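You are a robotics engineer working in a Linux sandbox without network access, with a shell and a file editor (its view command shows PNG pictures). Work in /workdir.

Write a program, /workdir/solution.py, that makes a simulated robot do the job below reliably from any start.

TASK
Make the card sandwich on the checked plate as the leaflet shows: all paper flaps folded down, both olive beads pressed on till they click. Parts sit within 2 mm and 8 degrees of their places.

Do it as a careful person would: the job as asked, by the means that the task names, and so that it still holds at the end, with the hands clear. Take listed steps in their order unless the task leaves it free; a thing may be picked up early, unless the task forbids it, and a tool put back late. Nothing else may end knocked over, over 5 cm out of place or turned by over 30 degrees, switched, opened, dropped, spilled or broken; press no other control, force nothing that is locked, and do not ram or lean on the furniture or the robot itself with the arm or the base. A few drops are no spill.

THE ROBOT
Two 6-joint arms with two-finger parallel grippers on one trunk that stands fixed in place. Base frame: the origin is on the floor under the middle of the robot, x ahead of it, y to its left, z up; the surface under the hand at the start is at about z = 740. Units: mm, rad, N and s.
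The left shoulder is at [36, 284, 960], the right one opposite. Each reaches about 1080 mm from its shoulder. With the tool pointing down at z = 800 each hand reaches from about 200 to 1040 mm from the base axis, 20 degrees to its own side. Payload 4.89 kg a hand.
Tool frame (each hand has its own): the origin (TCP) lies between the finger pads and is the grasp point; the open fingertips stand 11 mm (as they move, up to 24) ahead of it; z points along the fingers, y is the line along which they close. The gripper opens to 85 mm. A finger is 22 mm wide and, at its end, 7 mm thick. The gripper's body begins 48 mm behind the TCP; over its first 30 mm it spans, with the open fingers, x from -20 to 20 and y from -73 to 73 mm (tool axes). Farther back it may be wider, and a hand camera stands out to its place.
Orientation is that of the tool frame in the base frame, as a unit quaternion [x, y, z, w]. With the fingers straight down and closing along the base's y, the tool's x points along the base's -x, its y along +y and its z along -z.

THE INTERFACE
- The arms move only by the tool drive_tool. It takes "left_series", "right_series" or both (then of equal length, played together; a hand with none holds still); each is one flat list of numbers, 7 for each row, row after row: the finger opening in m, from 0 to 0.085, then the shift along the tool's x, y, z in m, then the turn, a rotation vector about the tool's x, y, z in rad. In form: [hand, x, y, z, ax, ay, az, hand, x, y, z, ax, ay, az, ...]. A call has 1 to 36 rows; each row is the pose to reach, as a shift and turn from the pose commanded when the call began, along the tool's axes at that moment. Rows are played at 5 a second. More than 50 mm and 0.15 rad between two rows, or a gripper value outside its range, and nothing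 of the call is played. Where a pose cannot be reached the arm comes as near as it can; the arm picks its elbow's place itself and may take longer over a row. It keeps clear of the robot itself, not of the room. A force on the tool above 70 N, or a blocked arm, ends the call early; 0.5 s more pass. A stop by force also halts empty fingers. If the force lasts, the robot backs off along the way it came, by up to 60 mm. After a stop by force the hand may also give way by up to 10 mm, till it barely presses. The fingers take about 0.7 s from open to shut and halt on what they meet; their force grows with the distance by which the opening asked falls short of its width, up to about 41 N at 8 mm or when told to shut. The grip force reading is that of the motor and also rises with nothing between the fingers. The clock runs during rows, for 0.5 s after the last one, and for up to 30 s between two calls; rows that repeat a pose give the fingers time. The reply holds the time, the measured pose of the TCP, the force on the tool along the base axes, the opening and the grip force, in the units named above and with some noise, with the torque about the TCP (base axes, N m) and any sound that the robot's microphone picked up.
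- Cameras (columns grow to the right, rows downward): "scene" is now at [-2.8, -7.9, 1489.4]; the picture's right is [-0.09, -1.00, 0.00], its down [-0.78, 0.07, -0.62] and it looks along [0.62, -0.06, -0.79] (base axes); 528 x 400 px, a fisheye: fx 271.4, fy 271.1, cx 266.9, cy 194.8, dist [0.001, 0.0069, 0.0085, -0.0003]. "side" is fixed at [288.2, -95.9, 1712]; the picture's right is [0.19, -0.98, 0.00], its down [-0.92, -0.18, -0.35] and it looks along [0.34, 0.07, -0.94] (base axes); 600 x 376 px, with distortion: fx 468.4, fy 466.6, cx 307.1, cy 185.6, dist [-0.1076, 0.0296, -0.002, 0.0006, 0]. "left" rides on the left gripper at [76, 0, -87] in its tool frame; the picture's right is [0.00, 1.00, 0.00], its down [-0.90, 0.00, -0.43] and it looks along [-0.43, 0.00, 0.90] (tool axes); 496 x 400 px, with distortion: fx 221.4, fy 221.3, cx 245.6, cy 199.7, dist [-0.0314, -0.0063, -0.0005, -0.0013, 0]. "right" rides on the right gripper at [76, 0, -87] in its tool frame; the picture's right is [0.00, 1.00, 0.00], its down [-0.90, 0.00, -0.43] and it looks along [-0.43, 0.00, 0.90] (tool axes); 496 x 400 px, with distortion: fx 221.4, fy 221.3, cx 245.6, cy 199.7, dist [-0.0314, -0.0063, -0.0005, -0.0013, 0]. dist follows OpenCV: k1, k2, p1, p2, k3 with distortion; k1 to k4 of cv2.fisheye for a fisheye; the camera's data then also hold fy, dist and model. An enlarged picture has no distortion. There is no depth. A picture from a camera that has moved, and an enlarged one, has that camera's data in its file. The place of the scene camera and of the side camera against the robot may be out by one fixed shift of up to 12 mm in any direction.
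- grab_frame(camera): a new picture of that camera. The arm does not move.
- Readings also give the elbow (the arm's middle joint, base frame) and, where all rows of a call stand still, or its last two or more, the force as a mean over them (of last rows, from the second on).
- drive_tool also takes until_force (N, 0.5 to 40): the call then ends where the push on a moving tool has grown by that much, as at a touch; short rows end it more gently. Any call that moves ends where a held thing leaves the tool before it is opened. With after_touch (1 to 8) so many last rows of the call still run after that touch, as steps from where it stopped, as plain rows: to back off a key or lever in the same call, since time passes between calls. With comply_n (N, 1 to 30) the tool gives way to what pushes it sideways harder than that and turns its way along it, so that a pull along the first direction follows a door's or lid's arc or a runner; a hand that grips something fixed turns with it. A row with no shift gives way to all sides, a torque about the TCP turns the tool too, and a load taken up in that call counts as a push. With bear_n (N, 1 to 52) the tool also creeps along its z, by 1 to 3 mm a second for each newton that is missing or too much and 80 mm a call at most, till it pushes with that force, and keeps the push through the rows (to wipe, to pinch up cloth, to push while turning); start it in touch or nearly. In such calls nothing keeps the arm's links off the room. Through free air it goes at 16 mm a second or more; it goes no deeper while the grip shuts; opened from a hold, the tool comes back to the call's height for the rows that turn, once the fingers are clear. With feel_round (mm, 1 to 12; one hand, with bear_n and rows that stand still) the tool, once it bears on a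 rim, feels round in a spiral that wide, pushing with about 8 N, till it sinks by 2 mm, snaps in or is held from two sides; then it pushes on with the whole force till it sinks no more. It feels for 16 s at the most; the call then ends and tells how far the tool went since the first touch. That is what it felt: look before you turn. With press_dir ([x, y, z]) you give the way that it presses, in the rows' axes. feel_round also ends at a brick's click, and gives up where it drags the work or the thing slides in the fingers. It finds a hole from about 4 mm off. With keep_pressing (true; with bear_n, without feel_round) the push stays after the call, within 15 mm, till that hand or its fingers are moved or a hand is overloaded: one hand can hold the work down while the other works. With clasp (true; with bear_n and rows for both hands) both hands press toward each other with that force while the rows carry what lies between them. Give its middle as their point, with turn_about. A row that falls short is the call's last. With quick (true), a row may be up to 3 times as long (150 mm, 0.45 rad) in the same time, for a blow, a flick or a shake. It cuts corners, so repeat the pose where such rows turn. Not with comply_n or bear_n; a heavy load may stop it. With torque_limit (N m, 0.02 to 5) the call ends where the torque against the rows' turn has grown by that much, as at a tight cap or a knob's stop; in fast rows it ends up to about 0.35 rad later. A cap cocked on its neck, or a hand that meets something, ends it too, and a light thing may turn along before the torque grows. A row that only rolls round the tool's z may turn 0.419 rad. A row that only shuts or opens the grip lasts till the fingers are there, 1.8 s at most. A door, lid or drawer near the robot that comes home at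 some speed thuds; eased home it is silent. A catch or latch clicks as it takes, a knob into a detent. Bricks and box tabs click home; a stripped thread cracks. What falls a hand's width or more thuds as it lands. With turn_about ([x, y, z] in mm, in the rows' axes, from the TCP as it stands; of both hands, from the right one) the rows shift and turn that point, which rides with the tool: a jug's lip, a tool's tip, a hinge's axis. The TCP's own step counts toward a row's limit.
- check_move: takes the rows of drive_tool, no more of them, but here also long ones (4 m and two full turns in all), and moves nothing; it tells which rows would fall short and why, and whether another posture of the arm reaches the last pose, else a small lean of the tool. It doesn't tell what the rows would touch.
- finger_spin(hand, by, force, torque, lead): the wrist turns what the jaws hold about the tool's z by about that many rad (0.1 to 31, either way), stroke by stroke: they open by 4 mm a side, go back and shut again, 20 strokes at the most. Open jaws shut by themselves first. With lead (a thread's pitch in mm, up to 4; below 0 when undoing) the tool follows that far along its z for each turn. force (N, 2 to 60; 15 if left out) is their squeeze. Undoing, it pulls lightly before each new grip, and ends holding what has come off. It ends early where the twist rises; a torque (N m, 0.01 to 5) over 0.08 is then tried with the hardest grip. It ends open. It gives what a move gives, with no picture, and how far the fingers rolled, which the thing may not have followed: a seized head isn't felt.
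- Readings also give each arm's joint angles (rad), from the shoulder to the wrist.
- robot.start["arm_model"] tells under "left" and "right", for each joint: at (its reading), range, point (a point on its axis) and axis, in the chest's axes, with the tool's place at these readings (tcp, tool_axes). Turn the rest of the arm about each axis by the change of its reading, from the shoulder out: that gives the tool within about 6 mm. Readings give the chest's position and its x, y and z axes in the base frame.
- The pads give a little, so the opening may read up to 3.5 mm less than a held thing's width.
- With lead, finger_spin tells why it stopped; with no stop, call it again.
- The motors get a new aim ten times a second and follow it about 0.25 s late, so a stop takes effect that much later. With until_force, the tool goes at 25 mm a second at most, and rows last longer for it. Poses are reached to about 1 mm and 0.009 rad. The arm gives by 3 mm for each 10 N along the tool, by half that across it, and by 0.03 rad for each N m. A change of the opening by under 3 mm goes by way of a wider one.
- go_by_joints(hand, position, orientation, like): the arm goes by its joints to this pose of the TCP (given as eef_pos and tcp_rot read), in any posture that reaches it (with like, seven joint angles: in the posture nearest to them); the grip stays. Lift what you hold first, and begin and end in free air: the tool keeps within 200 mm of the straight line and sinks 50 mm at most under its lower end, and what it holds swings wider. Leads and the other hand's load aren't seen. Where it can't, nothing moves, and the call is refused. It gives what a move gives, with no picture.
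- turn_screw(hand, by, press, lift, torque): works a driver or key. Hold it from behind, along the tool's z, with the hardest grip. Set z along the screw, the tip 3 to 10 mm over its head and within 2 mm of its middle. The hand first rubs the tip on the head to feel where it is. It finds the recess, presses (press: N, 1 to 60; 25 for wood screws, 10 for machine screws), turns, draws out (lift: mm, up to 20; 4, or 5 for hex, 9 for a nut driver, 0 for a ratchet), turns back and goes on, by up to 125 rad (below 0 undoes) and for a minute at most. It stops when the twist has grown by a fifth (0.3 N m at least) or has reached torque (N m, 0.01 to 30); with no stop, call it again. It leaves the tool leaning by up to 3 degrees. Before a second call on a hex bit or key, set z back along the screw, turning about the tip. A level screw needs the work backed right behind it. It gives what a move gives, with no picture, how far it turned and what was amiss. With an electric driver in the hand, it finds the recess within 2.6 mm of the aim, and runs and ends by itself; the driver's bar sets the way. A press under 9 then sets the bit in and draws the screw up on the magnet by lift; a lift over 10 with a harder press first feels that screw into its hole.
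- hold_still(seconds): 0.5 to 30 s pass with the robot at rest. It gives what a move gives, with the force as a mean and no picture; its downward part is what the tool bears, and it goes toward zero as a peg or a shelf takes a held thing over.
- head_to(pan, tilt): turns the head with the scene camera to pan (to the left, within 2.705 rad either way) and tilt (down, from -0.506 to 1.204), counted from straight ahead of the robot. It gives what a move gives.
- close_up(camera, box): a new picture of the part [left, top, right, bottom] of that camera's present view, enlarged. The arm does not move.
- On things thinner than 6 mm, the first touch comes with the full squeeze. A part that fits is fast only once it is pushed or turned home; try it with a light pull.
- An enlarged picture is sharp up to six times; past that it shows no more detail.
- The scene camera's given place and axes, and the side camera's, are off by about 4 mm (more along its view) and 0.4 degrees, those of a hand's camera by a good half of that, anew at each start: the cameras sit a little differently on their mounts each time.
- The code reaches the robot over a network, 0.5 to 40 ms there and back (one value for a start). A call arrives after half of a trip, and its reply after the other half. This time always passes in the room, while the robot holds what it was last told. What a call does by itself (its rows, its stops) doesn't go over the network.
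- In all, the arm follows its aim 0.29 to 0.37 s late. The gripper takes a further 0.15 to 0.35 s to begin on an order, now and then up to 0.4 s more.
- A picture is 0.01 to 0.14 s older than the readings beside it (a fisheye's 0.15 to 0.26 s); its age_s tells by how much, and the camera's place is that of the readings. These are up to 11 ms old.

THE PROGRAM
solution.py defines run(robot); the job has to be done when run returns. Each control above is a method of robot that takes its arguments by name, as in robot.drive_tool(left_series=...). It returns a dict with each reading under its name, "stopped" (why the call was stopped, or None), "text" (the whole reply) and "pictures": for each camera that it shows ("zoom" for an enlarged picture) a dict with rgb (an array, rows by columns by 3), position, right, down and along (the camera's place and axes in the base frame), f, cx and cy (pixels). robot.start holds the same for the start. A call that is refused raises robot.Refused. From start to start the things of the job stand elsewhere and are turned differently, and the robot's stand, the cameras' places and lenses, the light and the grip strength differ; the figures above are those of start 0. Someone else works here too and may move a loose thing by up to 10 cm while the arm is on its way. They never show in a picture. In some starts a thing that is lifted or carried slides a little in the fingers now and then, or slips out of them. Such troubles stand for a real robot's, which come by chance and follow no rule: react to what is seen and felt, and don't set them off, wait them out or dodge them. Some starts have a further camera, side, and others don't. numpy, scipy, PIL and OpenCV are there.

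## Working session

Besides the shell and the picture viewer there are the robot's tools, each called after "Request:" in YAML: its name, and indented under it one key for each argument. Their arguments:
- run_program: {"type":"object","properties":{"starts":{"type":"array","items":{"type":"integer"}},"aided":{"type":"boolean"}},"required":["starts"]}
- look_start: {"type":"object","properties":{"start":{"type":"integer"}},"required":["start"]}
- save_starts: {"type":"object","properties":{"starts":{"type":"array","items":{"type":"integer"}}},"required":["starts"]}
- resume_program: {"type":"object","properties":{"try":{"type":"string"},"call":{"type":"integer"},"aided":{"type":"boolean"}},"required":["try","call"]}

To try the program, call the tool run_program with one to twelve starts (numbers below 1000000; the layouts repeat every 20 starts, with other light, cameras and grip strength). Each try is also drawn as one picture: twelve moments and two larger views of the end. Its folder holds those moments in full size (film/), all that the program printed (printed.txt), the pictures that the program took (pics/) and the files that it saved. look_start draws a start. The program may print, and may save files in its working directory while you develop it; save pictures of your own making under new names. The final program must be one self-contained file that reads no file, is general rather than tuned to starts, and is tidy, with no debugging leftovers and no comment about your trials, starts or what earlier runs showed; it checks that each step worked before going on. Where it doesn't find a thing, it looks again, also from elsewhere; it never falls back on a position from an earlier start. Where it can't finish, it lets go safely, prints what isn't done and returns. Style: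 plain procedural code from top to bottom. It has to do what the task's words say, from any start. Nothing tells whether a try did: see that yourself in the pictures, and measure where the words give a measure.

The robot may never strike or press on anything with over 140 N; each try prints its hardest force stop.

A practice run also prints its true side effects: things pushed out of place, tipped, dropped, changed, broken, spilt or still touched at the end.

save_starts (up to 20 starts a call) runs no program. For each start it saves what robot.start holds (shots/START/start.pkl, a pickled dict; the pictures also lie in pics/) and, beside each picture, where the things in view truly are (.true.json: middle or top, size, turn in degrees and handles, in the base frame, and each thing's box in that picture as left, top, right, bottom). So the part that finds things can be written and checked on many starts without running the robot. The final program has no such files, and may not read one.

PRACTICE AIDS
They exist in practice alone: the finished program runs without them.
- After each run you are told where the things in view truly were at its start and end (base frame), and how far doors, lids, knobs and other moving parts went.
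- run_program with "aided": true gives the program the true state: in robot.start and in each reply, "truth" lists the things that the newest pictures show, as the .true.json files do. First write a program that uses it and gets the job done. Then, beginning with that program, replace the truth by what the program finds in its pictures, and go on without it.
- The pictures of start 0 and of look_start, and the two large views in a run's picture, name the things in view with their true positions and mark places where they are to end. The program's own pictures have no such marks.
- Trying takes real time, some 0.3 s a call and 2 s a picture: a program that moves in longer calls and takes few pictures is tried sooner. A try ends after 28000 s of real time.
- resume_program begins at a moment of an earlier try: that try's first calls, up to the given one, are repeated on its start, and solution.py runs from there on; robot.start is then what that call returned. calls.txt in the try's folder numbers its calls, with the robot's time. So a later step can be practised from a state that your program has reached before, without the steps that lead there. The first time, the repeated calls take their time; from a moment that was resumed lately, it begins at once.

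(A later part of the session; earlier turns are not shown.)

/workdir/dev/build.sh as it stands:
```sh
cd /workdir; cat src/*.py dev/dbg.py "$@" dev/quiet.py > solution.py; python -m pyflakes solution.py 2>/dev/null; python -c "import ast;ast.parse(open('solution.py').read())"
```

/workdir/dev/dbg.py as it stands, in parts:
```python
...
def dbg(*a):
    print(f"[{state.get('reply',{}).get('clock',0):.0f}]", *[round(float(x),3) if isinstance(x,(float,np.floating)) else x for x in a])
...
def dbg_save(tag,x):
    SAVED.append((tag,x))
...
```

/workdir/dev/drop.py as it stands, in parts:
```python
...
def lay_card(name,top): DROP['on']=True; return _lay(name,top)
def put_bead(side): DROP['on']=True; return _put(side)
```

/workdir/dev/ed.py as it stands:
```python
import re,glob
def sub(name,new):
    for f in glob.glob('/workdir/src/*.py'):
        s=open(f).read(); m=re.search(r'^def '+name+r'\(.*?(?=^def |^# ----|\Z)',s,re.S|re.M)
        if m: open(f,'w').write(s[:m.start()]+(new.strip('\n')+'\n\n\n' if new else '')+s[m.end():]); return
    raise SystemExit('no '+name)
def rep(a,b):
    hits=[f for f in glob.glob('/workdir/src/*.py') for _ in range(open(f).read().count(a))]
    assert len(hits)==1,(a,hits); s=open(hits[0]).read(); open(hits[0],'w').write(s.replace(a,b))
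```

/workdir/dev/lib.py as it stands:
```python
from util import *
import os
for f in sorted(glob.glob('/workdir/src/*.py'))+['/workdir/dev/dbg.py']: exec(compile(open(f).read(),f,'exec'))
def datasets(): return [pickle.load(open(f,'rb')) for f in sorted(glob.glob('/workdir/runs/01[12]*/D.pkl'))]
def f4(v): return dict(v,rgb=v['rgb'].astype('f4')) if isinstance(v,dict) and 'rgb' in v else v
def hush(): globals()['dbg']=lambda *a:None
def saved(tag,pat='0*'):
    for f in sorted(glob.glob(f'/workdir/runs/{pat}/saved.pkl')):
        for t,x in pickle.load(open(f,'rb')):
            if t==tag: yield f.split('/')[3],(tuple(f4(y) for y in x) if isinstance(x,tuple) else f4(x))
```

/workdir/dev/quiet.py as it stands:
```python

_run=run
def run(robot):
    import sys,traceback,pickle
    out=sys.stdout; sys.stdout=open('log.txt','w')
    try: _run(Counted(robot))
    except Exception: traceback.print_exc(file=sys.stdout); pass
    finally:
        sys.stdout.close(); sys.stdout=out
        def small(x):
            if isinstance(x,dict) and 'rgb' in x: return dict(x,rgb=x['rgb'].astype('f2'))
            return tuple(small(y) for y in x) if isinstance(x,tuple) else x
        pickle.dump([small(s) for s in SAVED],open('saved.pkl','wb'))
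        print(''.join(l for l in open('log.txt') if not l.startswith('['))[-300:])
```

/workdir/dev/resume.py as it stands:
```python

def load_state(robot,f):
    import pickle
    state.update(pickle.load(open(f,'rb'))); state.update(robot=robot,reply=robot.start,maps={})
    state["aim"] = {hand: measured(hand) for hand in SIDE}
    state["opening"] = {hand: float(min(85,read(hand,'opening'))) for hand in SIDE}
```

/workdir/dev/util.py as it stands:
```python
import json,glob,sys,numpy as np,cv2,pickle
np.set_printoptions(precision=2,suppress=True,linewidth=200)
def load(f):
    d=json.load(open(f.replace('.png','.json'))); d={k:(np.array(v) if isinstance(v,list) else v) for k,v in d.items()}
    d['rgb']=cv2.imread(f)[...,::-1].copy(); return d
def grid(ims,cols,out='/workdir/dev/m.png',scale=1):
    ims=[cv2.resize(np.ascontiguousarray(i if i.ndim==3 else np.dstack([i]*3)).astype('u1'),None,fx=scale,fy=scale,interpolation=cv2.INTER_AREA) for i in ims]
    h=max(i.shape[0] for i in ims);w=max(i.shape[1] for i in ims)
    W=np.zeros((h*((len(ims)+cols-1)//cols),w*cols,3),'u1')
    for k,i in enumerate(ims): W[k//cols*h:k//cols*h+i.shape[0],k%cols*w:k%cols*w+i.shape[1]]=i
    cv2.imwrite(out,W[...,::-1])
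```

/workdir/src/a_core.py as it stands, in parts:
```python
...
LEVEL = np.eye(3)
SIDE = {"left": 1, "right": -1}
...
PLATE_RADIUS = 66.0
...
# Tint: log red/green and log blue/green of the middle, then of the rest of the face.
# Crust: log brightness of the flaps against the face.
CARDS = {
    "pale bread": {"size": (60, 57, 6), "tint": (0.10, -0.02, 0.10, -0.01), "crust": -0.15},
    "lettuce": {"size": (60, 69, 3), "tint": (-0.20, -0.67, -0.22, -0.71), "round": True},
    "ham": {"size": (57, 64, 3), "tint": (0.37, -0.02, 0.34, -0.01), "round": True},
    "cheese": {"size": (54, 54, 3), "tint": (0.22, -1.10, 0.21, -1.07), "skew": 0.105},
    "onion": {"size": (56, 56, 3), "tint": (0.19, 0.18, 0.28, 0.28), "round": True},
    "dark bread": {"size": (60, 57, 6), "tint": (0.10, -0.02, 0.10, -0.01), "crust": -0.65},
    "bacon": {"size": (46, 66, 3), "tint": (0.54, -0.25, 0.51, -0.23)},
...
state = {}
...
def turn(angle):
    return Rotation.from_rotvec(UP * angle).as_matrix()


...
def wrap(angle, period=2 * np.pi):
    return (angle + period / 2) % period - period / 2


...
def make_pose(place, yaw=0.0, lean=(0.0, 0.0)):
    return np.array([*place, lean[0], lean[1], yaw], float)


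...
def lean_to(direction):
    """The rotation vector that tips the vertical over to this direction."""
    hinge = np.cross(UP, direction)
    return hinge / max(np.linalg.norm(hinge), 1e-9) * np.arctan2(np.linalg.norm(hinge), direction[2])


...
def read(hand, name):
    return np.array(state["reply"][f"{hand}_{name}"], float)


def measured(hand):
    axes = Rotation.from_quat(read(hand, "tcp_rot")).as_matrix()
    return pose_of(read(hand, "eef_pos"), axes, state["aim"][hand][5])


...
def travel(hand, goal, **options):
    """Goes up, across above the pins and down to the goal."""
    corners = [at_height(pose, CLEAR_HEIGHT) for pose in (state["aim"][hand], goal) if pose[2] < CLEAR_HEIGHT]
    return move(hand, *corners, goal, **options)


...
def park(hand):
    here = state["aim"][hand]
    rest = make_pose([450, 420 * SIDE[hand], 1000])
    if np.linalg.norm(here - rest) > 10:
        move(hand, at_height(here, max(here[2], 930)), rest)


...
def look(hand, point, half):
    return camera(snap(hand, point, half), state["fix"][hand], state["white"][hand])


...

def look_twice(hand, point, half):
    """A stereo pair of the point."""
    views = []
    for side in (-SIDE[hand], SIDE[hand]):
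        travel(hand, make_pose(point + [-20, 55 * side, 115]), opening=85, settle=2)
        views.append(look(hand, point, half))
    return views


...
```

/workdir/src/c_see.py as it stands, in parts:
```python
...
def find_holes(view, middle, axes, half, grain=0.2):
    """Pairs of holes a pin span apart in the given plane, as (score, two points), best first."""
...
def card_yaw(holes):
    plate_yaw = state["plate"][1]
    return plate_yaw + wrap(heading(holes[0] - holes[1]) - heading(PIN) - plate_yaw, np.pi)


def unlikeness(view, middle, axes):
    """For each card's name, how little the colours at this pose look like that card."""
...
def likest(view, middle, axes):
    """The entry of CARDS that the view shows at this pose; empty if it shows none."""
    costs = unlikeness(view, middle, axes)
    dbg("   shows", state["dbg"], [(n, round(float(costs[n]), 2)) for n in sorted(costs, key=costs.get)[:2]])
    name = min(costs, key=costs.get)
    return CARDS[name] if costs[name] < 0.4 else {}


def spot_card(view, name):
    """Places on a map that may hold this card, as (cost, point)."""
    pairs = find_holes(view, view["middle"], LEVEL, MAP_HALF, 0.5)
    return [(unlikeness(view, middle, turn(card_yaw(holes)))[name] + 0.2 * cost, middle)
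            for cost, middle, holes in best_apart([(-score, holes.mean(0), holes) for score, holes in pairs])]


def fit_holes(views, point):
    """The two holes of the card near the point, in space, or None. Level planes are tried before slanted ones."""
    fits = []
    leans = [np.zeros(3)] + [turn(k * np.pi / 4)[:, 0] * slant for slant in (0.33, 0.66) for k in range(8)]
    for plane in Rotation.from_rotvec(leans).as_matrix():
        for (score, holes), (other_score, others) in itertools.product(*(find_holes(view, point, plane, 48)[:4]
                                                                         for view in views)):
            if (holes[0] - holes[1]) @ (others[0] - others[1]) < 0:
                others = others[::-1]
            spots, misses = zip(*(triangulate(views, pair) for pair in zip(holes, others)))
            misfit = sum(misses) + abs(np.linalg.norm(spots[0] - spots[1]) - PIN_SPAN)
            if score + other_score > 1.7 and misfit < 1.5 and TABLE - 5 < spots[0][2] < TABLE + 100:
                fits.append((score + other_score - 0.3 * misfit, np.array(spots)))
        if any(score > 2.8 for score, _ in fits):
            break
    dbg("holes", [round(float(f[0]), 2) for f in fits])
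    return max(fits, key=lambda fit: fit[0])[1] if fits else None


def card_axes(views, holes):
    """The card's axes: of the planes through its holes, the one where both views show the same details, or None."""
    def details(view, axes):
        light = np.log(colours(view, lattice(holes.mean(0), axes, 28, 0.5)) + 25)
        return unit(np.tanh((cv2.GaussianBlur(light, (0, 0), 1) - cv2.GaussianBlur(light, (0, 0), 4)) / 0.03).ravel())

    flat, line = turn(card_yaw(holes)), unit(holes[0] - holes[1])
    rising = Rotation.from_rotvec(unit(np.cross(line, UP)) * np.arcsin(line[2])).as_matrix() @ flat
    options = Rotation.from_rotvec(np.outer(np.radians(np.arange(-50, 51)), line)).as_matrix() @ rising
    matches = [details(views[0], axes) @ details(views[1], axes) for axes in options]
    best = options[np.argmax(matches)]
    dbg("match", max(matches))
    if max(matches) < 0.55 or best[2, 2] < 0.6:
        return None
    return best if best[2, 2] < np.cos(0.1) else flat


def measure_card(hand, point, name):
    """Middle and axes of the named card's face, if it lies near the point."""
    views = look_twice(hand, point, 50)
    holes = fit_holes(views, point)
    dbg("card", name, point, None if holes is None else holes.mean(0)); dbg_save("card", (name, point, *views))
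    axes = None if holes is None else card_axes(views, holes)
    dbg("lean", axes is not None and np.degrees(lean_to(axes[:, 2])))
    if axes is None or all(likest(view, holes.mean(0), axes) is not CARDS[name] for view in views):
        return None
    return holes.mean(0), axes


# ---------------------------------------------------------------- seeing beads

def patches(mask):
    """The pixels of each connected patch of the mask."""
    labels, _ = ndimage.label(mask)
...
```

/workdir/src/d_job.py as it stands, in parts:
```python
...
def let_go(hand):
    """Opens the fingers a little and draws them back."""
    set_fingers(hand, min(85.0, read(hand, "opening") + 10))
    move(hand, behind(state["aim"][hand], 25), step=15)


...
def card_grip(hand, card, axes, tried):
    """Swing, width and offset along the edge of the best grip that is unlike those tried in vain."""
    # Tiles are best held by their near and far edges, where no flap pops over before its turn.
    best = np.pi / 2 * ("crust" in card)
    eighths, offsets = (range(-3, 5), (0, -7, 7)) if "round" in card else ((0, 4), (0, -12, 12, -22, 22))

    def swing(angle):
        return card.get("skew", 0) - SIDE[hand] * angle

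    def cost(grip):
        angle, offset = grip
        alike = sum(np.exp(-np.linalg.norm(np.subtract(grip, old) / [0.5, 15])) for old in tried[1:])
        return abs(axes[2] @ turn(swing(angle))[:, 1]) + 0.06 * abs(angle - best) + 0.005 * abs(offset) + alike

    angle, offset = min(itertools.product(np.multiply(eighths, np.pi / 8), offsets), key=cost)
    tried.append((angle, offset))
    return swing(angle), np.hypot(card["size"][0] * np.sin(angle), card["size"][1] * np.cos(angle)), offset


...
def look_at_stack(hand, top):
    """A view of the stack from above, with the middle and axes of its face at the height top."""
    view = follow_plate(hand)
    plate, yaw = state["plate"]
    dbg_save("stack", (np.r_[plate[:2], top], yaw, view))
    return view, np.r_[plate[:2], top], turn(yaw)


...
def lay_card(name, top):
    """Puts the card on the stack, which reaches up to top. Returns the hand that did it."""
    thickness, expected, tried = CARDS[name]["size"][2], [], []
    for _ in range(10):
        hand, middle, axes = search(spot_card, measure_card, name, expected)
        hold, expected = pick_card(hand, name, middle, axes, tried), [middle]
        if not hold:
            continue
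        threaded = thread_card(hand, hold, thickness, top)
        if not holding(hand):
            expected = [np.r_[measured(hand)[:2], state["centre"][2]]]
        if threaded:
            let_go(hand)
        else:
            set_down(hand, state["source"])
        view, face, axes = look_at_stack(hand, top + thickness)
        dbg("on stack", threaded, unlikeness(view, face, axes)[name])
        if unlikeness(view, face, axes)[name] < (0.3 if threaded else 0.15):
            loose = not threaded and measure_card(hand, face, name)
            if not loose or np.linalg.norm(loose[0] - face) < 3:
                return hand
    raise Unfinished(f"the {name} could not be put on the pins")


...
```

View /workdir/dev/m.png

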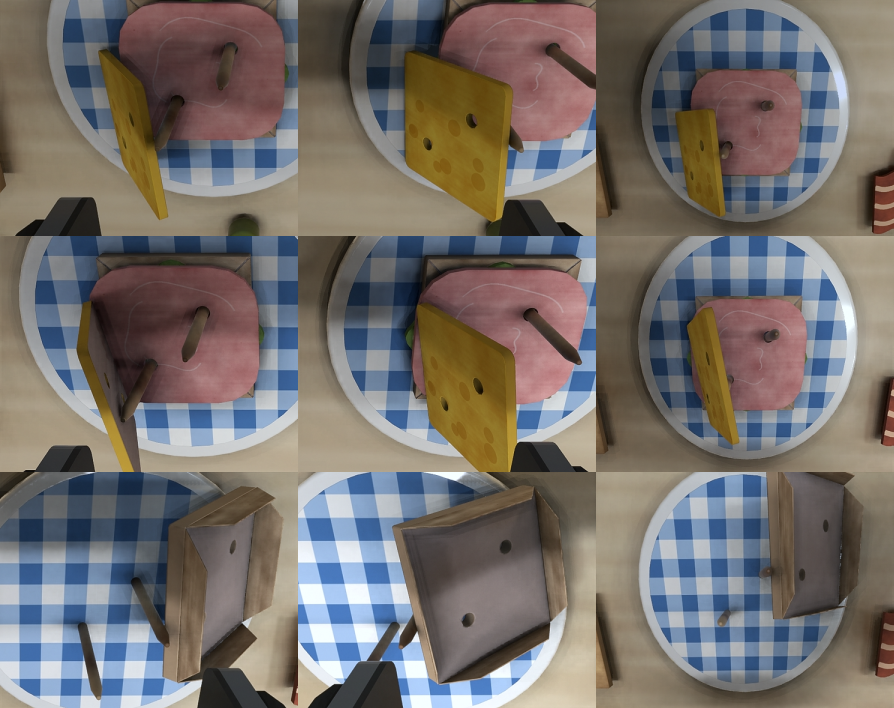

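```bash
cd /workdir/dev; cat > cr.py <<'E'
exec(open('lib.py').read()); hush()
import pickle,glob
for d in sorted(glob.glob('/workdir/runs/02[58]_*')):
    tag=d.split('/')[-1]
    st=pickle.load(open(d+'/state_pale.pkl','rb')); state.update(st)
    o=tag+' map:'
    for _,m in list(saved('map',tag))[:2]:
        c=sorted(spot_card(m,'pale bread'),key=lambda x:x[0])[0]
        unlikeness(m,c[1],LEVEL); o+=f" {c[0]:.3f}/{state['dbg'][1]:.2f}"
    o+='  close:'
    for _,(name,point,*views) in saved('card',tag):
        if name in('pale bread','dark bread'):
            h=fit_holes(views,point)
            if h is None: o+=' none'; continue
            ax=turn(card_yaw(h))
            for v in views: unlikeness(v,h.mean(0),ax); o+=f" {state['dbg'][1]:.2f}"
            o+=' |'
    print(o)
E
python cr.py; cat t7.py; grep -h "DROP\|CHECKPOINT" ../runs/027_start{2,3,7}/log.txt | tail -20
```

```text
025_start40 map: -0.302/-0.20 -0.224/-0.69  close: -0.18 -0.19 | -0.66 -0.74 |
025_start41 map: -0.251/-0.22 -0.200/-0.71  close: -0.15 -0.26 | -0.67 -0.79 |
025_start42 map: -0.292/-0.21 -0.212/-0.69  close: -0.14 -0.21 | -0.70 -0.78 |
025_start43 map: -0.284/-0.21 -0.202/-0.74  close: -0.22 -0.24 | -0.71 -0.82 |
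025_start45 map: -0.270/-0.21 -0.204/-0.72  close: -0.17 -0.21 | -0.68 -0.80 |
025_start46 map: -0.291/-0.21 -0.222/-0.72  close: -0.15 -0.21 | -0.67 -0.78 |
025_start47 map: -0.293/-0.21 -0.208/-0.71  close: -0.19 -0.26 | -0.69 -0.81 |
025_start48 map: -0.296/-0.20 -0.212/-0.71  close: -0.20 -0.19 | -0.66 -0.78 |
028_start44 map: -0.310/-0.17 -0.217/-0.74  close: -0.24 -0.20 | -0.68 -0.76 |
028_start49 map: -0.292/-0.22 -0.210/-0.72  close: -0.22 -0.20 | -0.68 -0.78 |
028_start50 map: -0.241/-0.21 -0.191/-0.70  close: -0.16 -0.20 | -0.68 -0.75 |
028_start51 map: -0.292/-0.21 -0.219/-0.69  close: -0.17 -0.19 | -0.67 -0.78 |
028_start52 map: -0.295/-0.16 -0.213/-0.69  close: -0.20 -0.16 | -0.65 -0.73 |
028_start53 map: -0.288/-0.18 -0.223/-0.68  close: -0.21 -0.15 | -0.65 -0.75 |
028_start54 map: -0.253/-0.20 -0.195/-0.72  close: -0.15 -0.20 | -0.68 -0.78 |
028_start55 map: -0.290/-0.21 -0.237/-0.69  close: -0.19 -0.18 | -0.66 -0.73 |
028_start56 map: -0.287/-0.19 -0.222/-0.70  close: -0.17 -0.21 | -0.68 -0.76 |
028_start57 map: -0.240/-0.23 -0.234/-0.69  close: -0.15 -0.21 | -0.67 -0.78 |
028_start58 map: -0.286/-0.21 -0.209/-0.70  close: -0.16 -0.23 | -0.66 -0.80 |
028_start59 map: -0.292/-0.18 -0.203/-0.72  close: -0.20 -0.17 | -0.66 -0.77 |
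def run(robot):
    load_state(robot,'/workdir/runs/025_start46/state_beads.pkl'); state['beads on']=['left']
    put_bead('right')
    for h in SIDE: park(h)
[43] CHECKPOINT pale 28
[81] DROP 0.284 [672.36  23.27 864.41] 64
[148] CHECKPOINT lettuce 106
[174] DROP 0.378 [ 788.27 -228.14  864.39] 121
[209] CHECKPOINT ham 148
[236] DROP 0.296 [797.29  77.51 864.24] 163
[278] CHECKPOINT cheese 197
[306] DROP 0.8 [ 738.91 -109.22  863.71] 212
[42] CHECKPOINT pale 28
[78] DROP 0.657 [545.79 117.24 862.6 ] 64
[147] CHECKPOINT lettuce 106
[172] DROP 0.827 [584.96  24.72 864.24] 121
[210] CHECKPOINT ham 149
[236] DROP 0.617 [611.39 152.29 863.41] 164
[273] CHECKPOINT cheese 192
[298] DROP 0.896 [578.27  52.28 862.54] 207
[43] CHECKPOINT pale 28
[81] DROP 0.886 [ 607.33 -119.16  864.42] 64
```

```bash
cd /workdir/dev; cp -r ../src ../src_028; cat > e.py <<'E'
from ed import *
rep('"crust": -0.15}','"crust": -0.2}'); rep('"crust": -0.65}','"crust": -0.7}')
rep("# Crust: log brightness of the flaps against the face.","# Crust: log brightness of the flaps against the face. Round: it can be gripped from any side.")
sub('look_twice','''
def look_twice(hand, point, half, outward=0):
    """A stereo pair of the point, from standpoints shifted outward to the hand's own side."""
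    views = []
    for aside in (outward - 55, outward + 55):
        travel(hand, make_pose(point + [-20, aside * SIDE[hand], 115]), opening=85, settle=2)
        views.append(look(hand, point, half))
    return views
''')
rep("for slant in (0.33, 0.66) for","for slant in (0.35, 0.7, 1.05) for")
rep("np.arange(-50, 51)","np.arange(-75, 76)")
rep("best[2, 2] < 0.6:","best[2, 2] < 0.2:")
sub('measure_card','''
def measure_card(hand, point, name):
    """Middle and axes of the named card's face, if it lies near the point or leans on a pin there."""
    looks = [(point, 0)]
    if np.linalg.norm(point - state["plate"][0]) < PLATE_RADIUS:
        looks += [(np.r_[point[:2], state["plate"][0][2] + 35], outward) for outward in (95, -95)]
    for spot, outward in looks:
        views = look_twice(hand, spot, 50, outward)
        holes = fit_holes(views, spot)
        dbg("card", name, spot, None if holes is None else holes.mean(0)); dbg_save("card", (name, spot, *views))
        axes = None if holes is None else card_axes(views, holes)
        dbg("lean", axes is not None and np.degrees(lean_to(axes[:, 2])))
        if axes is not None and any(likest(view, holes.mean(0), axes) is CARDS[name] for view in views):
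            return holes.mean(0), axes
    return None
''')
rep('''(range(-3, 5), (0, -7, 7)) if "round" in card else ((0, 4), (0''','''(range(-4, 5), (0, -7, 7)) if "round" in card else ((-4, 0, 4), (0''')
rep('''        alike = sum(np.exp(-np.linalg.norm(np.subtract(grip, old) / [0.5, 15])) for old in tried[1:])
        return abs(axes[2] @ turn(swing(angle))[:, 1]) + 0.06''','''        camera_low, askew, _ = axes[2] @ turn(swing(angle))
        alike = sum(np.exp(-np.hypot(wrap(angle - old[0], np.pi) / 0.5, (offset - old[1]) / 15)) for old in tried[1:])
        return abs(askew) + 0.4 * max(camera_low, 0) + 0.06''')
E
python e.py
cat > t8.py <<'E'
def redo(robot,run,name):
    global search
    load_state(robot,f'/workdir/runs/{run}/state_{name.split()[0]}.pkl')
    hand=min(SIDE,key=lambda h:measured(h)[2]); top=state['centre'][2]
    for n,c in CARDS.items():
        if n==name: break
        top+=c['size'][2]+0.5*('crust' in c)
    ex=[[np.r_[measured(hand)[:2], state["centre"][2]]]]; s0=search
    let_go(hand); look_at_stack(hand,top+3)
    search=lambda a,b,c,e=(): s0(a,b,c,ex.pop() if ex else e)
    try: lay_card(name,top)
    finally:
        for h in SIDE: park(h)
def run(robot):
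    y=min((robot.start[h+'_eef_pos'] for h in SIDE),key=lambda p:p[2])
    redo(robot,*({739:('027_start2','cheese'),578:('027_start3','cheese'),607:('027_start7','pale bread')}[min((739,578,607),key=lambda x:abs(x-y[0]))]))
E
sh build.sh dev/resume.py dev/t8.py
```

```text
(no output)
```

Request:
resume_program:
  try: "027_start2"
  call: 212
  aided: true

```text
start 2: the program ran to its end; ended at 364 s after 39 calls; force stops 0; side effects: none; picture: runs/029_start2/film.png
truly, at the start (base frame, mm): pale bread tile middle [657.0, 65.0, 767.0], turned -90.0 degrees; punched lettuce card middle [833.0, -315.0, 766.0], turned -86.0 degrees; punched ham card middle [833.0, 145.0, 766.0], turned -96.0 degrees; punched cheese card middle [833.0, -210.0, 766.0], turned -82.0 degrees; punched onion card middle [745.0, -315.0, 766.0], turned -93.0 degrees; dark bread tile middle [657.0, -235.0, 767.0], turned -90.0 degrees; punched bacon card middle [745.0, 40.0, 766.0], turned -86.0 degrees; punched tomato card middle [833.0, 40.0, 766.0], turned -96.0 degrees; punched egg card middle [745.0, 145.0, 766.0], turned -82.0 degrees; seeded bread tile middle [745.0, -210.0, 767.0], turned -90.0 degrees; olive bead middle [888.0, 67.0, 750.0], turned 56.0 degrees; olive bead middle [807.0, -71.0, 762.0], turned 54.0 degrees; dark bread tile near flap middle [624.0, -235.0, 775.0], turned to 60.0 degrees (shut 180.0, open 0.0); dark bread tile right flap middle [657.0, -266.0, 775.0], turned to 67.0 degrees (shut 180.0, open 0.0); pale bread tile near flap middle [624.0, 65.0, 775.0], turned to 60.0 degrees (shut 180.0, open 0.0); pale bread tile left flap middle [657.0, 95.0, 775.0], turned to 70.0 degrees (shut 180.0, open 0.0)
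truly, at the end (base frame, mm): pale bread tile middle [717.0, -81.0, 769.0], turned -90.0 degrees; punched lettuce card middle [718.0, -81.0, 774.0], turned -90.0 degrees; punched ham card middle [718.0, -81.0, 777.0], turned -90.0 degrees; punched cheese card middle [717.0, -81.0, 780.0], turned -90.0 degrees; punched onion card middle [745.0, -315.0, 766.0], turned -93.0 degrees; dark bread tile middle [657.0, -235.0, 767.0], turned -90.0 degrees; punched bacon card middle [762.0, 40.0, 766.0], turned -81.0 degrees; punched tomato card middle [833.0, 40.0, 766.0], turned -96.0 degrees; punched egg card middle [745.0, 145.0, 766.0], turned -82.0 degrees; seeded bread tile middle [745.0, -210.0, 767.0], turned -91.0 degrees; olive bead middle [888.0, 67.0, 750.0], turned 56.0 degrees; olive bead middle [807.0, -71.0, 762.0], turned 54.0 degrees; dark bread tile near flap middle [624.0, -235.0, 775.0], turned to 60.2 degrees (shut 180.0, open 0.0); dark bread tile right flap middle [657.0, -266.0, 775.0], turned to 66.9 degrees (shut 180.0, open 0.0); dark bread tile left flap middle [657.0, -204.0, 775.0], turned to 69.8 degrees (shut 180.0, open 0.0); dark bread tile far flap middle [690.0, -235.0, 775.0], turned to 64.0 degrees (shut 180.0, open 0.0)
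truly, parts that move: dark bread tile near flap turns from 180 (shut) to 0 (open) degrees: 60 at the start, 60 to 60.2 on the way, 60.2 at the end; dark bread tile right flap turns from 180 (shut) to 0 (open) degrees: 67 at the start, 66.9 to 67 on the way, 66.9 at the end; pale bread tile near flap turns from 180 (shut) to 0 (open) degrees: 60 at the start, 60 to 180 on the way, 180 at the end; pale bread tile left flap turns from 180 (shut) to 0 (open) degrees: 70 at the start, 69.9 to 180 on the way, 180 at the end; dark bread tile left flap turns from 180 (shut) to 0 (open) degrees: 70 at the start, 69.8 to 70 on the way, 69.8 at the end; dark bread tile far flap turns from 180 (shut) to 0 (open) degrees: 64 at the start, 64 to 64 on the way, 64 at the end; pale bread tile right flap turns from 180 (shut) to 0 (open) degrees: 67 at the start, 66.9 to 180 on the way, 180 at the end; pale bread tile far flap turns from 180 (shut) to 0 (open) degrees: 64 at the start, 64 to 180 on the way, 180 at the end
```

Request:
resume_program:
  try: "027_start3"
  call: 207
  aided: true

```text
start 3: the program ran to its end; ended at 451 s after 140 calls; force stops 0; side effects: none; picture: runs/030_start3/film.png
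truly, at the start (base frame, mm): pale bread tile middle [507.0, 215.0, 767.0], turned -90.0 degrees; punched lettuce card middle [683.0, -165.0, 766.0], turned -86.0 degrees; punched ham card middle [683.0, 295.0, 766.0], turned -96.0 degrees; punched cheese card middle [683.0, -60.0, 766.0], turned -82.0 degrees; punched onion card middle [595.0, -165.0, 766.0], turned -93.0 degrees; dark bread tile middle [507.0, -85.0, 767.0], turned -90.0 degrees; punched bacon card middle [595.0, 190.0, 766.0], turned -86.0 degrees; punched tomato card middle [683.0, 190.0, 766.0], turned -96.0 degrees; punched egg card middle [595.0, 295.0, 766.0], turned -82.0 degrees; seeded bread tile middle [595.0, -60.0, 767.0], turned -90.0 degrees; olive bead middle [428.0, -31.0, 750.0], turned -145.0 degrees; olive bead middle [763.0, 352.0, 750.0], turned -122.0 degrees; dark bread tile right flap middle [507.0, -116.0, 775.0], turned to 67.0 degrees (shut 180.0, open 0.0); yellow napkin middle [681.0, 540.0, 763.0], its own corners [[633.0, 555.0, 740.0], [603.0, 506.0, 792.0], [780.0, 519.0, 768.0], [721.0, 505.0, 740.0]], 20% lying open; dark bread tile far flap middle [539.0, -85.0, 775.0], turned to 64.0 degrees (shut 180.0, open 0.0); dark bread tile near flap middle [474.0, -85.0, 775.0], turned to 60.0 degrees (shut 180.0, open 0.0)
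truly, at the end (base frame, mm): pale bread tile middle [564.0, 66.0, 769.0], turned -90.0 degrees; punched lettuce card middle [565.0, 65.0, 774.0], turned -90.0 degrees; punched ham card middle [565.0, 66.0, 777.0], turned -90.0 degrees; punched cheese card middle [574.0, 47.0, 805.0], turned -98.0 degrees; punched onion card middle [595.0, -165.0, 766.0], turned -93.0 degrees; dark bread tile middle [507.0, -85.0, 767.0], turned -90.0 degrees; punched bacon card middle [595.0, 190.0, 766.0], turned -86.0 degrees; punched tomato card middle [683.0, 190.0, 766.0], turned -96.0 degrees; punched egg card middle [595.0, 295.0, 766.0], turned -82.0 degrees; seeded bread tile middle [595.0, -60.0, 767.0], turned -90.0 degrees; olive bead middle [428.0, -31.0, 750.0], turned -145.0 degrees; olive bead middle [763.0, 352.0, 750.0], turned -122.0 degrees; blue napkin middle [594.0, -408.0, 764.0], its own corners [[649.0, -351.0, 779.0], [585.0, -361.0, 753.0], [542.0, -510.0, 773.0], [672.0, -435.0, 754.0]], 25% lying open; yellow napkin middle [681.0, 540.0, 763.0], its own corners [[633.0, 555.0, 740.0], [603.0, 506.0, 792.0], [780.0, 519.0, 768.0], [721.0, 505.0, 740.0]], 20% lying open; dark bread tile right flap middle [507.0, -116.0, 775.0], turned to 66.9 degrees (shut 180.0, open 0.0); dark bread tile near flap middle [474.0, -85.0, 775.0], turned to 60.2 degrees (shut 180.0, open 0.0)
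truly, parts that move: dark bread tile right flap turns from 180 (shut) to 0 (open) degrees: 67 at the start, 66.9 to 67 on the way, 66.9 at the end; dark bread tile far flap turns from 180 (shut) to 0 (open) degrees: 64 at the start, 64 to 64 on the way, 64 at the end; dark bread tile near flap turns from 180 (shut) to 0 (open) degrees: 60 at the start, 60 to 60.2 on the way, 60.2 at the end; pale bread tile left flap turns from 180 (shut) to 0 (open) degrees: 70 at the start, 69.9 to 180 on the way, 180 at the end; pale bread tile near flap turns from 180 (shut) to 0 (open) degrees: 60 at the start, 60 to 180 on the way, 180 at the end; pale bread tile far flap turns from 180 (shut) to 0 (open) degrees: 64 at the start, 64 to 180 on the way, 180 at the end; dark bread tile left flap turns from 180 (shut) to 0 (open) degrees: 70 at the start, 69.8 to 70 on the way, 69.8 at the end; pale bread tile right flap turns from 180 (shut) to 0 (open) degrees: 67 at the start, 67 to 180 on the way, 180 at the end
olution.py", line 1127, in <lambda>
    search=lambda a,b,c,e=(): s0(a,b,c,ex.pop() if ex else e)
                              ~~^^^^^^^^^^^^^^^^^^^^^^^^^^^^^
  File "solution.py", line 451, in search
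    raise Unfinished(f"the {name} was not found")
<run_path>.Unfinished: the cheese was not found
```

Request:
resume_program:
  try: "027_start7"
  call: 64
  aided: true

```text
start 7: the program ran to its end; ended at 175 s after 73 calls; force stops 0; side effects: none; picture: runs/031_start7/film.png
truly, at the start (base frame, mm): pale bread tile middle [557.0, 15.0, 767.0], turned -90.0 degrees; punched lettuce card middle [733.0, -365.0, 766.0], turned -86.0 degrees; punched ham card middle [733.0, 95.0, 766.0], turned -96.0 degrees; punched cheese card middle [733.0, -260.0, 766.0], turned -82.0 degrees; punched onion card middle [645.0, -365.0, 766.0], turned -93.0 degrees; dark bread tile middle [557.0, -285.0, 767.0], turned -90.0 degrees; punched bacon card middle [645.0, -10.0, 766.0], turned -86.0 degrees; punched tomato card middle [733.0, -10.0, 766.0], turned -96.0 degrees; punched egg card middle [645.0, 95.0, 766.0], turned -82.0 degrees; seeded bread tile middle [645.0, -260.0, 767.0], turned -90.0 degrees; olive bead middle [789.0, -185.0, 750.0], turned -112.0 degrees; olive bead middle [567.0, 81.0, 762.0], turned 97.0 degrees; dark bread tile right flap middle [557.0, -316.0, 775.0], turned to 67.0 degrees (shut 180.0, open 0.0); dark bread tile far flap middle [590.0, -285.0, 775.0], turned to 64.0 degrees (shut 180.0, open 0.0); dark bread tile left flap middle [557.0, -254.0, 775.0], turned to 70.0 degrees (shut 180.0, open 0.0); dark bread tile near flap middle [524.0, -285.0, 775.0], turned to 60.0 degrees (shut 180.0, open 0.0)
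truly, at the end (base frame, mm): pale bread tile middle [617.0, -134.0, 769.0], turned -90.0 degrees; punched lettuce card middle [733.0, -365.0, 766.0], turned -86.0 degrees; punched ham card middle [733.0, 95.0, 766.0], turned -96.0 degrees; punched cheese card middle [733.0, -260.0, 766.0], turned -82.0 degrees; punched onion card middle [645.0, -365.0, 766.0], turned -93.0 degrees; dark bread tile middle [557.0, -285.0, 767.0], turned -90.0 degrees; punched bacon card middle [645.0, -10.0, 766.0], turned -86.0 degrees; punched tomato card middle [733.0, -10.0, 766.0], turned -96.0 degrees; punched egg card middle [645.0, 95.0, 766.0], turned -82.0 degrees; seeded bread tile middle [645.0, -260.0, 767.0], turned -90.0 degrees; olive bead middle [789.0, -185.0, 750.0], turned -112.0 degrees; olive bead middle [567.0, 81.0, 762.0], turned 97.0 degrees; dark bread tile right flap middle [557.0, -316.0, 775.0], turned to 67.0 degrees (shut 180.0, open 0.0); dark bread tile near flap middle [524.0, -285.0, 775.0], turned to 60.1 degrees (shut 180.0, open 0.0); dark bread tile far flap middle [590.0, -285.0, 775.0], turned to 64.0 degrees (shut 180.0, open 0.0); dark bread tile left flap middle [557.0, -254.0, 775.0], turned to 69.9 degrees (shut 180.0, open 0.0)
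truly, parts that move: dark bread tile right flap turns from 180 (shut) to 0 (open) degrees: 67 at the start, 67 to 67 on the way, 67 at the end; dark bread tile far flap turns from 180 (shut) to 0 (open) degrees: 64 at the start, 64 to 64 on the way, 64 at the end; dark bread tile left flap turns from 180 (shut) to 0 (open) degrees: 70 at the start, 69.9 to 70 on the way, 69.9 at the end; dark bread tile near flap turns from 180 (shut) to 0 (open) degrees: 60 at the start, 60 to 60.1 on the way, 60.1 at the end; pale bread tile right flap turns from 180 (shut) to 0 (open) degrees: 67 at the start, 66.9 to 67 on the way, 66.9 at the end; pale bread tile near flap turns from 180 (shut) to 0 (open) degrees: 60 at the start, 60 to 112.2 on the way, 112.1 at the end; pale bread tile far flap turns from 180 (shut) to 0 (open) degrees: 64 at the start, 64 to 101.3 on the way, 101.3 at the end; pale bread tile left flap turns from 180 (shut) to 0 (open) degrees: 70 at the start, 70 to 87.1 on the way, 86.7 at the end
```

```bash
cd /workdir/dev; for n in 029 030 031; do python sum3.py $n 900; done
```

```text
## 029_start2
| NoneLFalse | [734 -113 791]L[60 4] S4@779.2 grip777.0/54 27 H[1 0 2|-1 1] H H True 0.026
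## 030_start3
| NoneLFalse | NoneLFalse | NoneLFalse | [678 547 771]LFalse | [673 550 776]LFalse | NoneLFalse | [692 558 807]LFalse | NoneLFalse | NoneLFalse | NoneLFalse | [682 543 781]LFalse | [672 550 776]LFalse | NoneLFalse | NoneLFalse | NoneLFalse | [676 531 760]LFalse | [669 532 776]LFalse
## 031_start7
| NoneLFalse | [594 -99 789]LFalse | NoneLFalse | [557 -285 769] | NoneLFalse | [594 -99 789]L[-58 8] grip773.6/61 14 H[0 1 0|-1 0] H[0 0 1|0 0] S4@805.2 S10@798.7 S10@777.4 S10@777.0 S10@776.9 True 0.085
```

```bash
cd /workdir/dev; grep -v "call {" ../runs/031_start7/log.txt | cut -c1-200 | head -32; cat > st.py <<'E'
exec(open('lib.py').read())
ims=[]
for tag,ck in (('030_start3','027_start3/state_cheese'),('031_start7','027_start7/state_pale')):
    state.update(pickle.load(open(f'/workdir/runs/{ck}.pkl','rb')))
    name,spot,*views=[x for _,x in saved('card',tag)][1]
    ims+=[v['rgb'].clip(0,255) for v in views]
    for sl in (0.7,1.05,1.25):
      for k in range(8):
        pl=Rotation.from_rotvec(turn(k*np.pi/4)[:,0]*sl).as_matrix()
        r=[[round(float(s),2) for s,_ in find_holes(v,spot,pl,48)[:1]] for v in views]
        if any(r): print(tag,sl,k,r)
grid(ims,2,scale=0.8)
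E
python st.py
```

```text
[87] follow 0.093 [-0.31  0.48  0.  ] 0.0
[87] track 2.5 [-0.11  0.    0.  ] 0.026 148 148
[91] holes []
[91] card pale bread [ 607.1  -119.7   765.18] None
[91] lean False
[96] holes [1.92, 2.51, 2.54, 2.41, 1.95, 3.34, 1.75]
[96] card pale bread [ 607.1  -119.7   800.18] [593.78 -98.6  789.41]
[96] match 0.493
[96] lean False
[102] holes []
[102] card pale bread [ 607.1  -119.7   800.18] None
[102] lean False
[119] holes [3.62]
[119] card pale bread [ 557.76 -283.96  765.18] [ 557.1  -285.02  769.36]
[119] match 0.844
[119] lean [0. 0. 0.]
[119]    shows (array([ 0.09, -0.  ,  0.09, -0.  ], dtype=float32), np.float32(-0.69)) [('dark bread', 0.04), ('pale bread', 0.14)]
[119]    shows (array([0.07, 0.  , 0.08, 0.  ], dtype=float32), np.float32(-0.79)) [('dark bread', 0.09), ('pale bread', 0.19)]
[128] holes []
[128] card pale bread [ 599.24 -107.95  765.18] None
[128] lean False
[133] holes [2.61, 2.58, 2.51, 2.12, 3.3, 2.13]
[133] card pale bread [ 599.24 -107.95  800.18] [594.   -98.85 789.09]
[133] match 0.616
[133] lean [-57.53   8.46   0.  ]
[133]    shows (array([ 0.09, -0.  ,  0.09, -0.01], dtype=float32), np.float32(-0.2)) [('pale bread', 0.04), ('dark bread', 0.14)]
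[142] again [(1.43, array([-0.64,  0.06,  0.05]))]
[142]      truth [(array([ 594., -100.,  788.]), -86.0, 46)] tcp [596.2 -75.2 803.8]
[149] grip l [593.1 -96.1 792.1] [-57.49   8.33  89.26] tip 773.6 F [-0.5, -0.2, 0.2] op 61.0 13.6  []
[149] held [-1.01  0.    3.8 ] [(array([-0.16,  0.75, -0.28]), array([-1.16, -0.35]))]
[153] held [-1.17  0.75  3.51] [(array([ 0.31, -0.09,  0.58]), array([-0.12,  0.32]))]
[153]      truth [(array([ 616., -136.,  836.]), -89.0, 18)] tcp [ 615.5 -137.3  841.9]
030_start3 0.7 0 [[0.72], [0.87]]
030_start3 0.7 1 [[0.53], [0.75]]
030_start3 0.7 5 [[0.74], [0.89]]
030_start3 0.7 6 [[0.71], [1.02]]
030_start3 0.7 7 [[0.9], [0.87]]
030_start3 1.05 0 [[0.79], [1.13]]
030_start3 1.05 1 [[], [0.57]]
030_start3 1.05 4 [[0.53], []]
030_start3 1.05 5 [[0.78], []]
030_start3 1.05 6 [[0.77], [0.89]]
030_start3 1.05 7 [[0.64], [0.89]]
030_start3 1.25 0 [[0.85], [1.34]]
030_start3 1.25 1 [[], [0.49]]
030_start3 1.25 3 [[], [0.46]]
030_start3 1.25 5 [[0.74], []]
030_start3 1.25 6 [[0.73], [0.71]]
030_start3 1.25 7 [[0.75], [0.75]]
031_start7 0.7 0 [[0.79], []]
031_start7 0.7 2 [[0.66], [0.6]]
031_start7 0.7 3 [[0.69], [0.86]]
031_start7 0.7 4 [[1.74], [1.61]]
031_start7 0.7 5 [[1.1], [1.62]]
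031_start7 0.7 6 [[1.01], [1.53]]
031_start7 0.7 7 [[1.11], [1.03]]
031_start7 1.05 0 [[0.57], []]
031_start7 1.05 3 [[0.7], [0.98]]
031_start7 1.05 4 [[0.86], [1.32]]
031_start7 1.05 5 [[0.83], [1.03]]
031_start7 1.05 6 [[0.73], [0.97]]
031_start7 1.05 7 [[1.41], [0.64]]
031_start7 1.25 0 [[], [0.64]]
031_start7 1.25 1 [[], [0.54]]
031_start7 1.25 3 [[0.6], [0.8]]
031_start7 1.25 4 [[0.77], [1.08]]
031_start7 1.25 5 [[0.74], [0.98]]
031_start7 1.25 6 [[0.78], [0.98]]
031_start7 1.25 7 [[0.86], []]
```

View /workdir/dev/m.png

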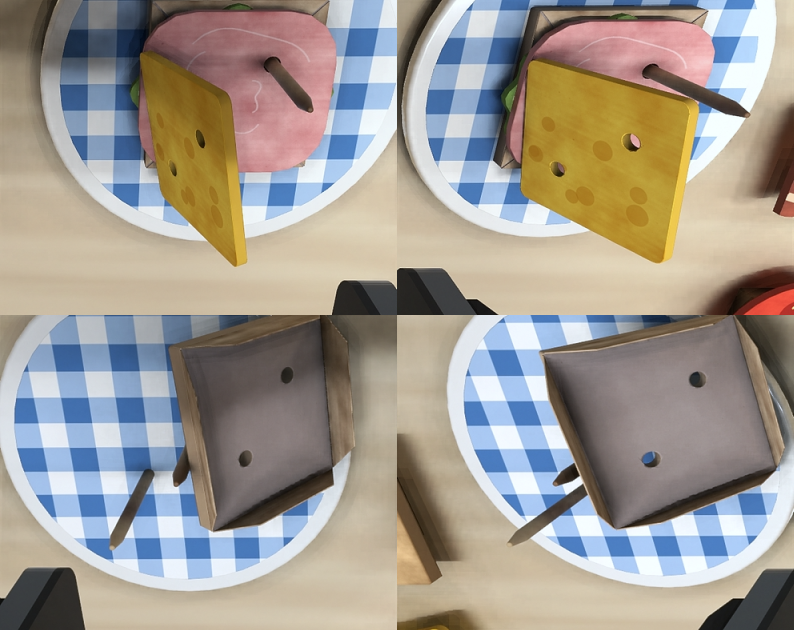

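```bash
cd /workdir/dev; python - <<'E'
from ed import *
rep("for slant in (0.35, 0.7, 1.05) for","for slant in (0.33, 0.66, 1.0, 1.3) for")
E
cat > st.py <<'E'
exec(open('lib.py').read())
import time
for tag,ck in (('030_start3','027_start3/state_cheese'),('031_start7','027_start7/state_pale'),('029_start2','027_start2/state_cheese')):
    state.update(pickle.load(open(f'/workdir/runs/{ck}.pkl','rb')))
    for _,(name,spot,*views) in list(saved('card',tag))[:9]:
        M=[]; dbg=lambda *a: M.append(a[1])
        t=time.time(); h=fit_holes(views,spot); ax=None if h is None else card_axes(views,h)
        print(tag,spot.round(),None if h is None else h.mean(0),None if ax is None else np.degrees(lean_to(ax[:,2])),M,round(time.time()-t,1))
E
python st.py
```

```text
030_start3 [578.  52. 765.] None None [[]] 2.9
030_start3 [578.  52. 800.] [574.69  46.13 804.91] [71.58 13.16 -0.  ] [[2.22], np.float32(0.7942594)] 3.2
030_start3 [578.  52. 800.] None None [[]] 3.0
030_start3 [709. 571. 765.] [678.41 546.59 771.2 ] None [[1.78, 1.6, 1.57], np.float32(0.39664495)] 3.2
030_start3 [681. 583. 765.] [672.99 549.67 775.7 ] None [[1.73], np.float32(0.41519165)] 3.2
030_start3 [724. 503. 765.] None None [[]] 2.9
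030_start3 [731. 560. 765.] None None [[]] 3.0
030_start3 [708. 574. 765.] [678.33 546.9  770.75] None [[1.73], np.float32(0.3857149)] 3.3
030_start3 [684. 590. 765.] None None [[]] 3.0
031_start7 [ 607. -120.  765.] None None [[]] 2.8
031_start7 [ 607. -120.  800.] [593.77 -98.61 789.43] None [[1.92, 2.48, 2.51, 2.39, 1.95, 3.3, 1.77], np.float32(0.49278367)] 1.4
031_start7 [ 607. -120.  800.] None None [[]] 2.8
031_start7 [ 558. -284.  765.] [ 557.1  -285.02  769.36] [0. 0. 0.] [[3.62], np.float32(0.84356755)] 0.3
031_start7 [ 599. -108.  765.] None None [[]] 2.8
031_start7 [ 599. -108.  800.] [593.99 -98.85 789.1 ] [-58.18   9.34   0.  ] [[2.56, 2.56, 2.49, 2.08, 3.24, 2.11], np.float32(0.6144624)] 1.4
029_start2 [ 739. -109.  765.] None None [[]] 2.9
029_start2 [ 739. -109.  800.] [ 733.7  -112.69  790.62] [60.36  4.41 -0.  ] [[2.87], np.float32(0.8137746)] 1.8
```

```bash
cd /workdir/dev; grep "CHECKPOINT beads" ../runs/028_start44/log.txt; cat >> t8.py <<'E'
_r8=run
def run(robot):
    if robot.start['clock']<400: return _r8(robot)
    global re
    class Deaf:
        MULTILINE=0
        search=staticmethod(lambda *a:None)
    re=Deaf
    load_state(robot,'/workdir/runs/028_start44/state_beads.pkl')
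    put_bead('left')
    for h in SIDE: park(h)
E
sh build.sh dev/resume.py dev/t8.py
```

```text
[449] CHECKPOINT beads 293
```

Request:
resume_program:
  try: "027_start3"
  call: 207
  aided: true

```text
start 3: the program ran to its end; ended at 403 s after 63 calls; force stops 0; side effects: none; picture: runs/032_start3/film.png
truly, at the start (base frame, mm): pale bread tile middle [507.0, 215.0, 767.0], turned -90.0 degrees; punched lettuce card middle [683.0, -165.0, 766.0], turned -86.0 degrees; punched ham card middle [683.0, 295.0, 766.0], turned -96.0 degrees; punched cheese card middle [683.0, -60.0, 766.0], turned -82.0 degrees; punched onion card middle [595.0, -165.0, 766.0], turned -93.0 degrees; dark bread tile middle [507.0, -85.0, 767.0], turned -90.0 degrees; punched bacon card middle [595.0, 190.0, 766.0], turned -86.0 degrees; punched tomato card middle [683.0, 190.0, 766.0], turned -96.0 degrees; punched egg card middle [595.0, 295.0, 766.0], turned -82.0 degrees; seeded bread tile middle [595.0, -60.0, 767.0], turned -90.0 degrees; olive bead middle [428.0, -31.0, 750.0], turned -145.0 degrees; olive bead middle [763.0, 352.0, 750.0], turned -122.0 degrees; dark bread tile right flap middle [507.0, -116.0, 775.0], turned to 67.0 degrees (shut 180.0, open 0.0); yellow napkin middle [681.0, 540.0, 763.0], its own corners [[633.0, 555.0, 740.0], [603.0, 506.0, 792.0], [780.0, 519.0, 768.0], [721.0, 505.0, 740.0]], 20% lying open; dark bread tile far flap middle [539.0, -85.0, 775.0], turned to 64.0 degrees (shut 180.0, open 0.0); dark bread tile near flap middle [474.0, -85.0, 775.0], turned to 60.0 degrees (shut 180.0, open 0.0)
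truly, at the end (base frame, mm): pale bread tile middle [565.0, 66.0, 769.0], turned -90.0 degrees; punched lettuce card middle [565.0, 65.0, 774.0], turned -90.0 degrees; punched ham card middle [565.0, 66.0, 777.0], turned -90.0 degrees; punched cheese card middle [566.0, 65.0, 780.0], turned -90.0 degrees; punched onion card middle [595.0, -165.0, 766.0], turned -93.0 degrees; dark bread tile middle [507.0, -85.0, 767.0], turned -90.0 degrees; punched bacon card middle [595.0, 190.0, 766.0], turned -86.0 degrees; punched tomato card middle [683.0, 190.0, 766.0], turned -96.0 degrees; punched egg card middle [595.0, 295.0, 766.0], turned -82.0 degrees; seeded bread tile middle [595.0, -60.0, 767.0], turned -90.0 degrees; olive bead middle [428.0, -31.0, 750.0], turned -145.0 degrees; olive bead middle [763.0, 352.0, 750.0], turned -122.0 degrees; blue napkin middle [594.0, -408.0, 764.0], its own corners [[649.0, -351.0, 779.0], [585.0, -361.0, 753.0], [542.0, -510.0, 773.0], [672.0, -435.0, 754.0]], 25% lying open; yellow napkin middle [681.0, 540.0, 763.0], its own corners [[633.0, 555.0, 740.0], [603.0, 506.0, 792.0], [780.0, 519.0, 768.0], [721.0, 505.0, 740.0]], 20% lying open; dark bread tile right flap middle [507.0, -116.0, 775.0], turned to 66.9 degrees (shut 180.0, open 0.0); dark bread tile near flap middle [474.0, -85.0, 775.0], turned to 60.2 degrees (shut 180.0, open 0.0)
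truly, parts that move: dark bread tile right flap turns from 180 (shut) to 0 (open) degrees: 67 at the start, 66.9 to 67 on the way, 66.9 at the end; dark bread tile far flap turns from 180 (shut) to 0 (open) degrees: 64 at the start, 64 to 64 on the way, 64 at the end; dark bread tile near flap turns from 180 (shut) to 0 (open) degrees: 60 at the start, 60 to 60.2 on the way, 60.2 at the end; pale bread tile right flap turns from 180 (shut) to 0 (open) degrees: 180 at the start, 180 to 180 on the way, 180 at the end; pale bread tile left flap turns from 180 (shut) to 0 (open) degrees: 180 at the start, 180 to 180 on the way, 180 at the end; pale bread tile near flap turns from 180 (shut) to 0 (open) degrees: 180 at the start, 180 to 180 on the way, 180 at the end; pale bread tile far flap turns from 180 (shut) to 0 (open) degrees: 180 at the start, 180 to 180 on the way, 180 at the end; dark bread tile left flap turns from 180 (shut) to 0 (open) degrees: 69.8 at the start, 69.8 to 69.8 on the way, 69.8 at the end
```

```bash
cd /workdir/dev; python sum3.py 032 1200
```

```text
## 032_start3
| NoneLFalse | [575 46 805]L[71 14] grip787.4/54 31 H[1 9 0|33 4] | NoneLFalse | [586 49 808]L[71 13] | NoneLFalse | [575 46 805]L[71 14] grip787.5/54 30 H[0 0 0|0 -1] H[0 0 1|0 1] True 0.071
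```

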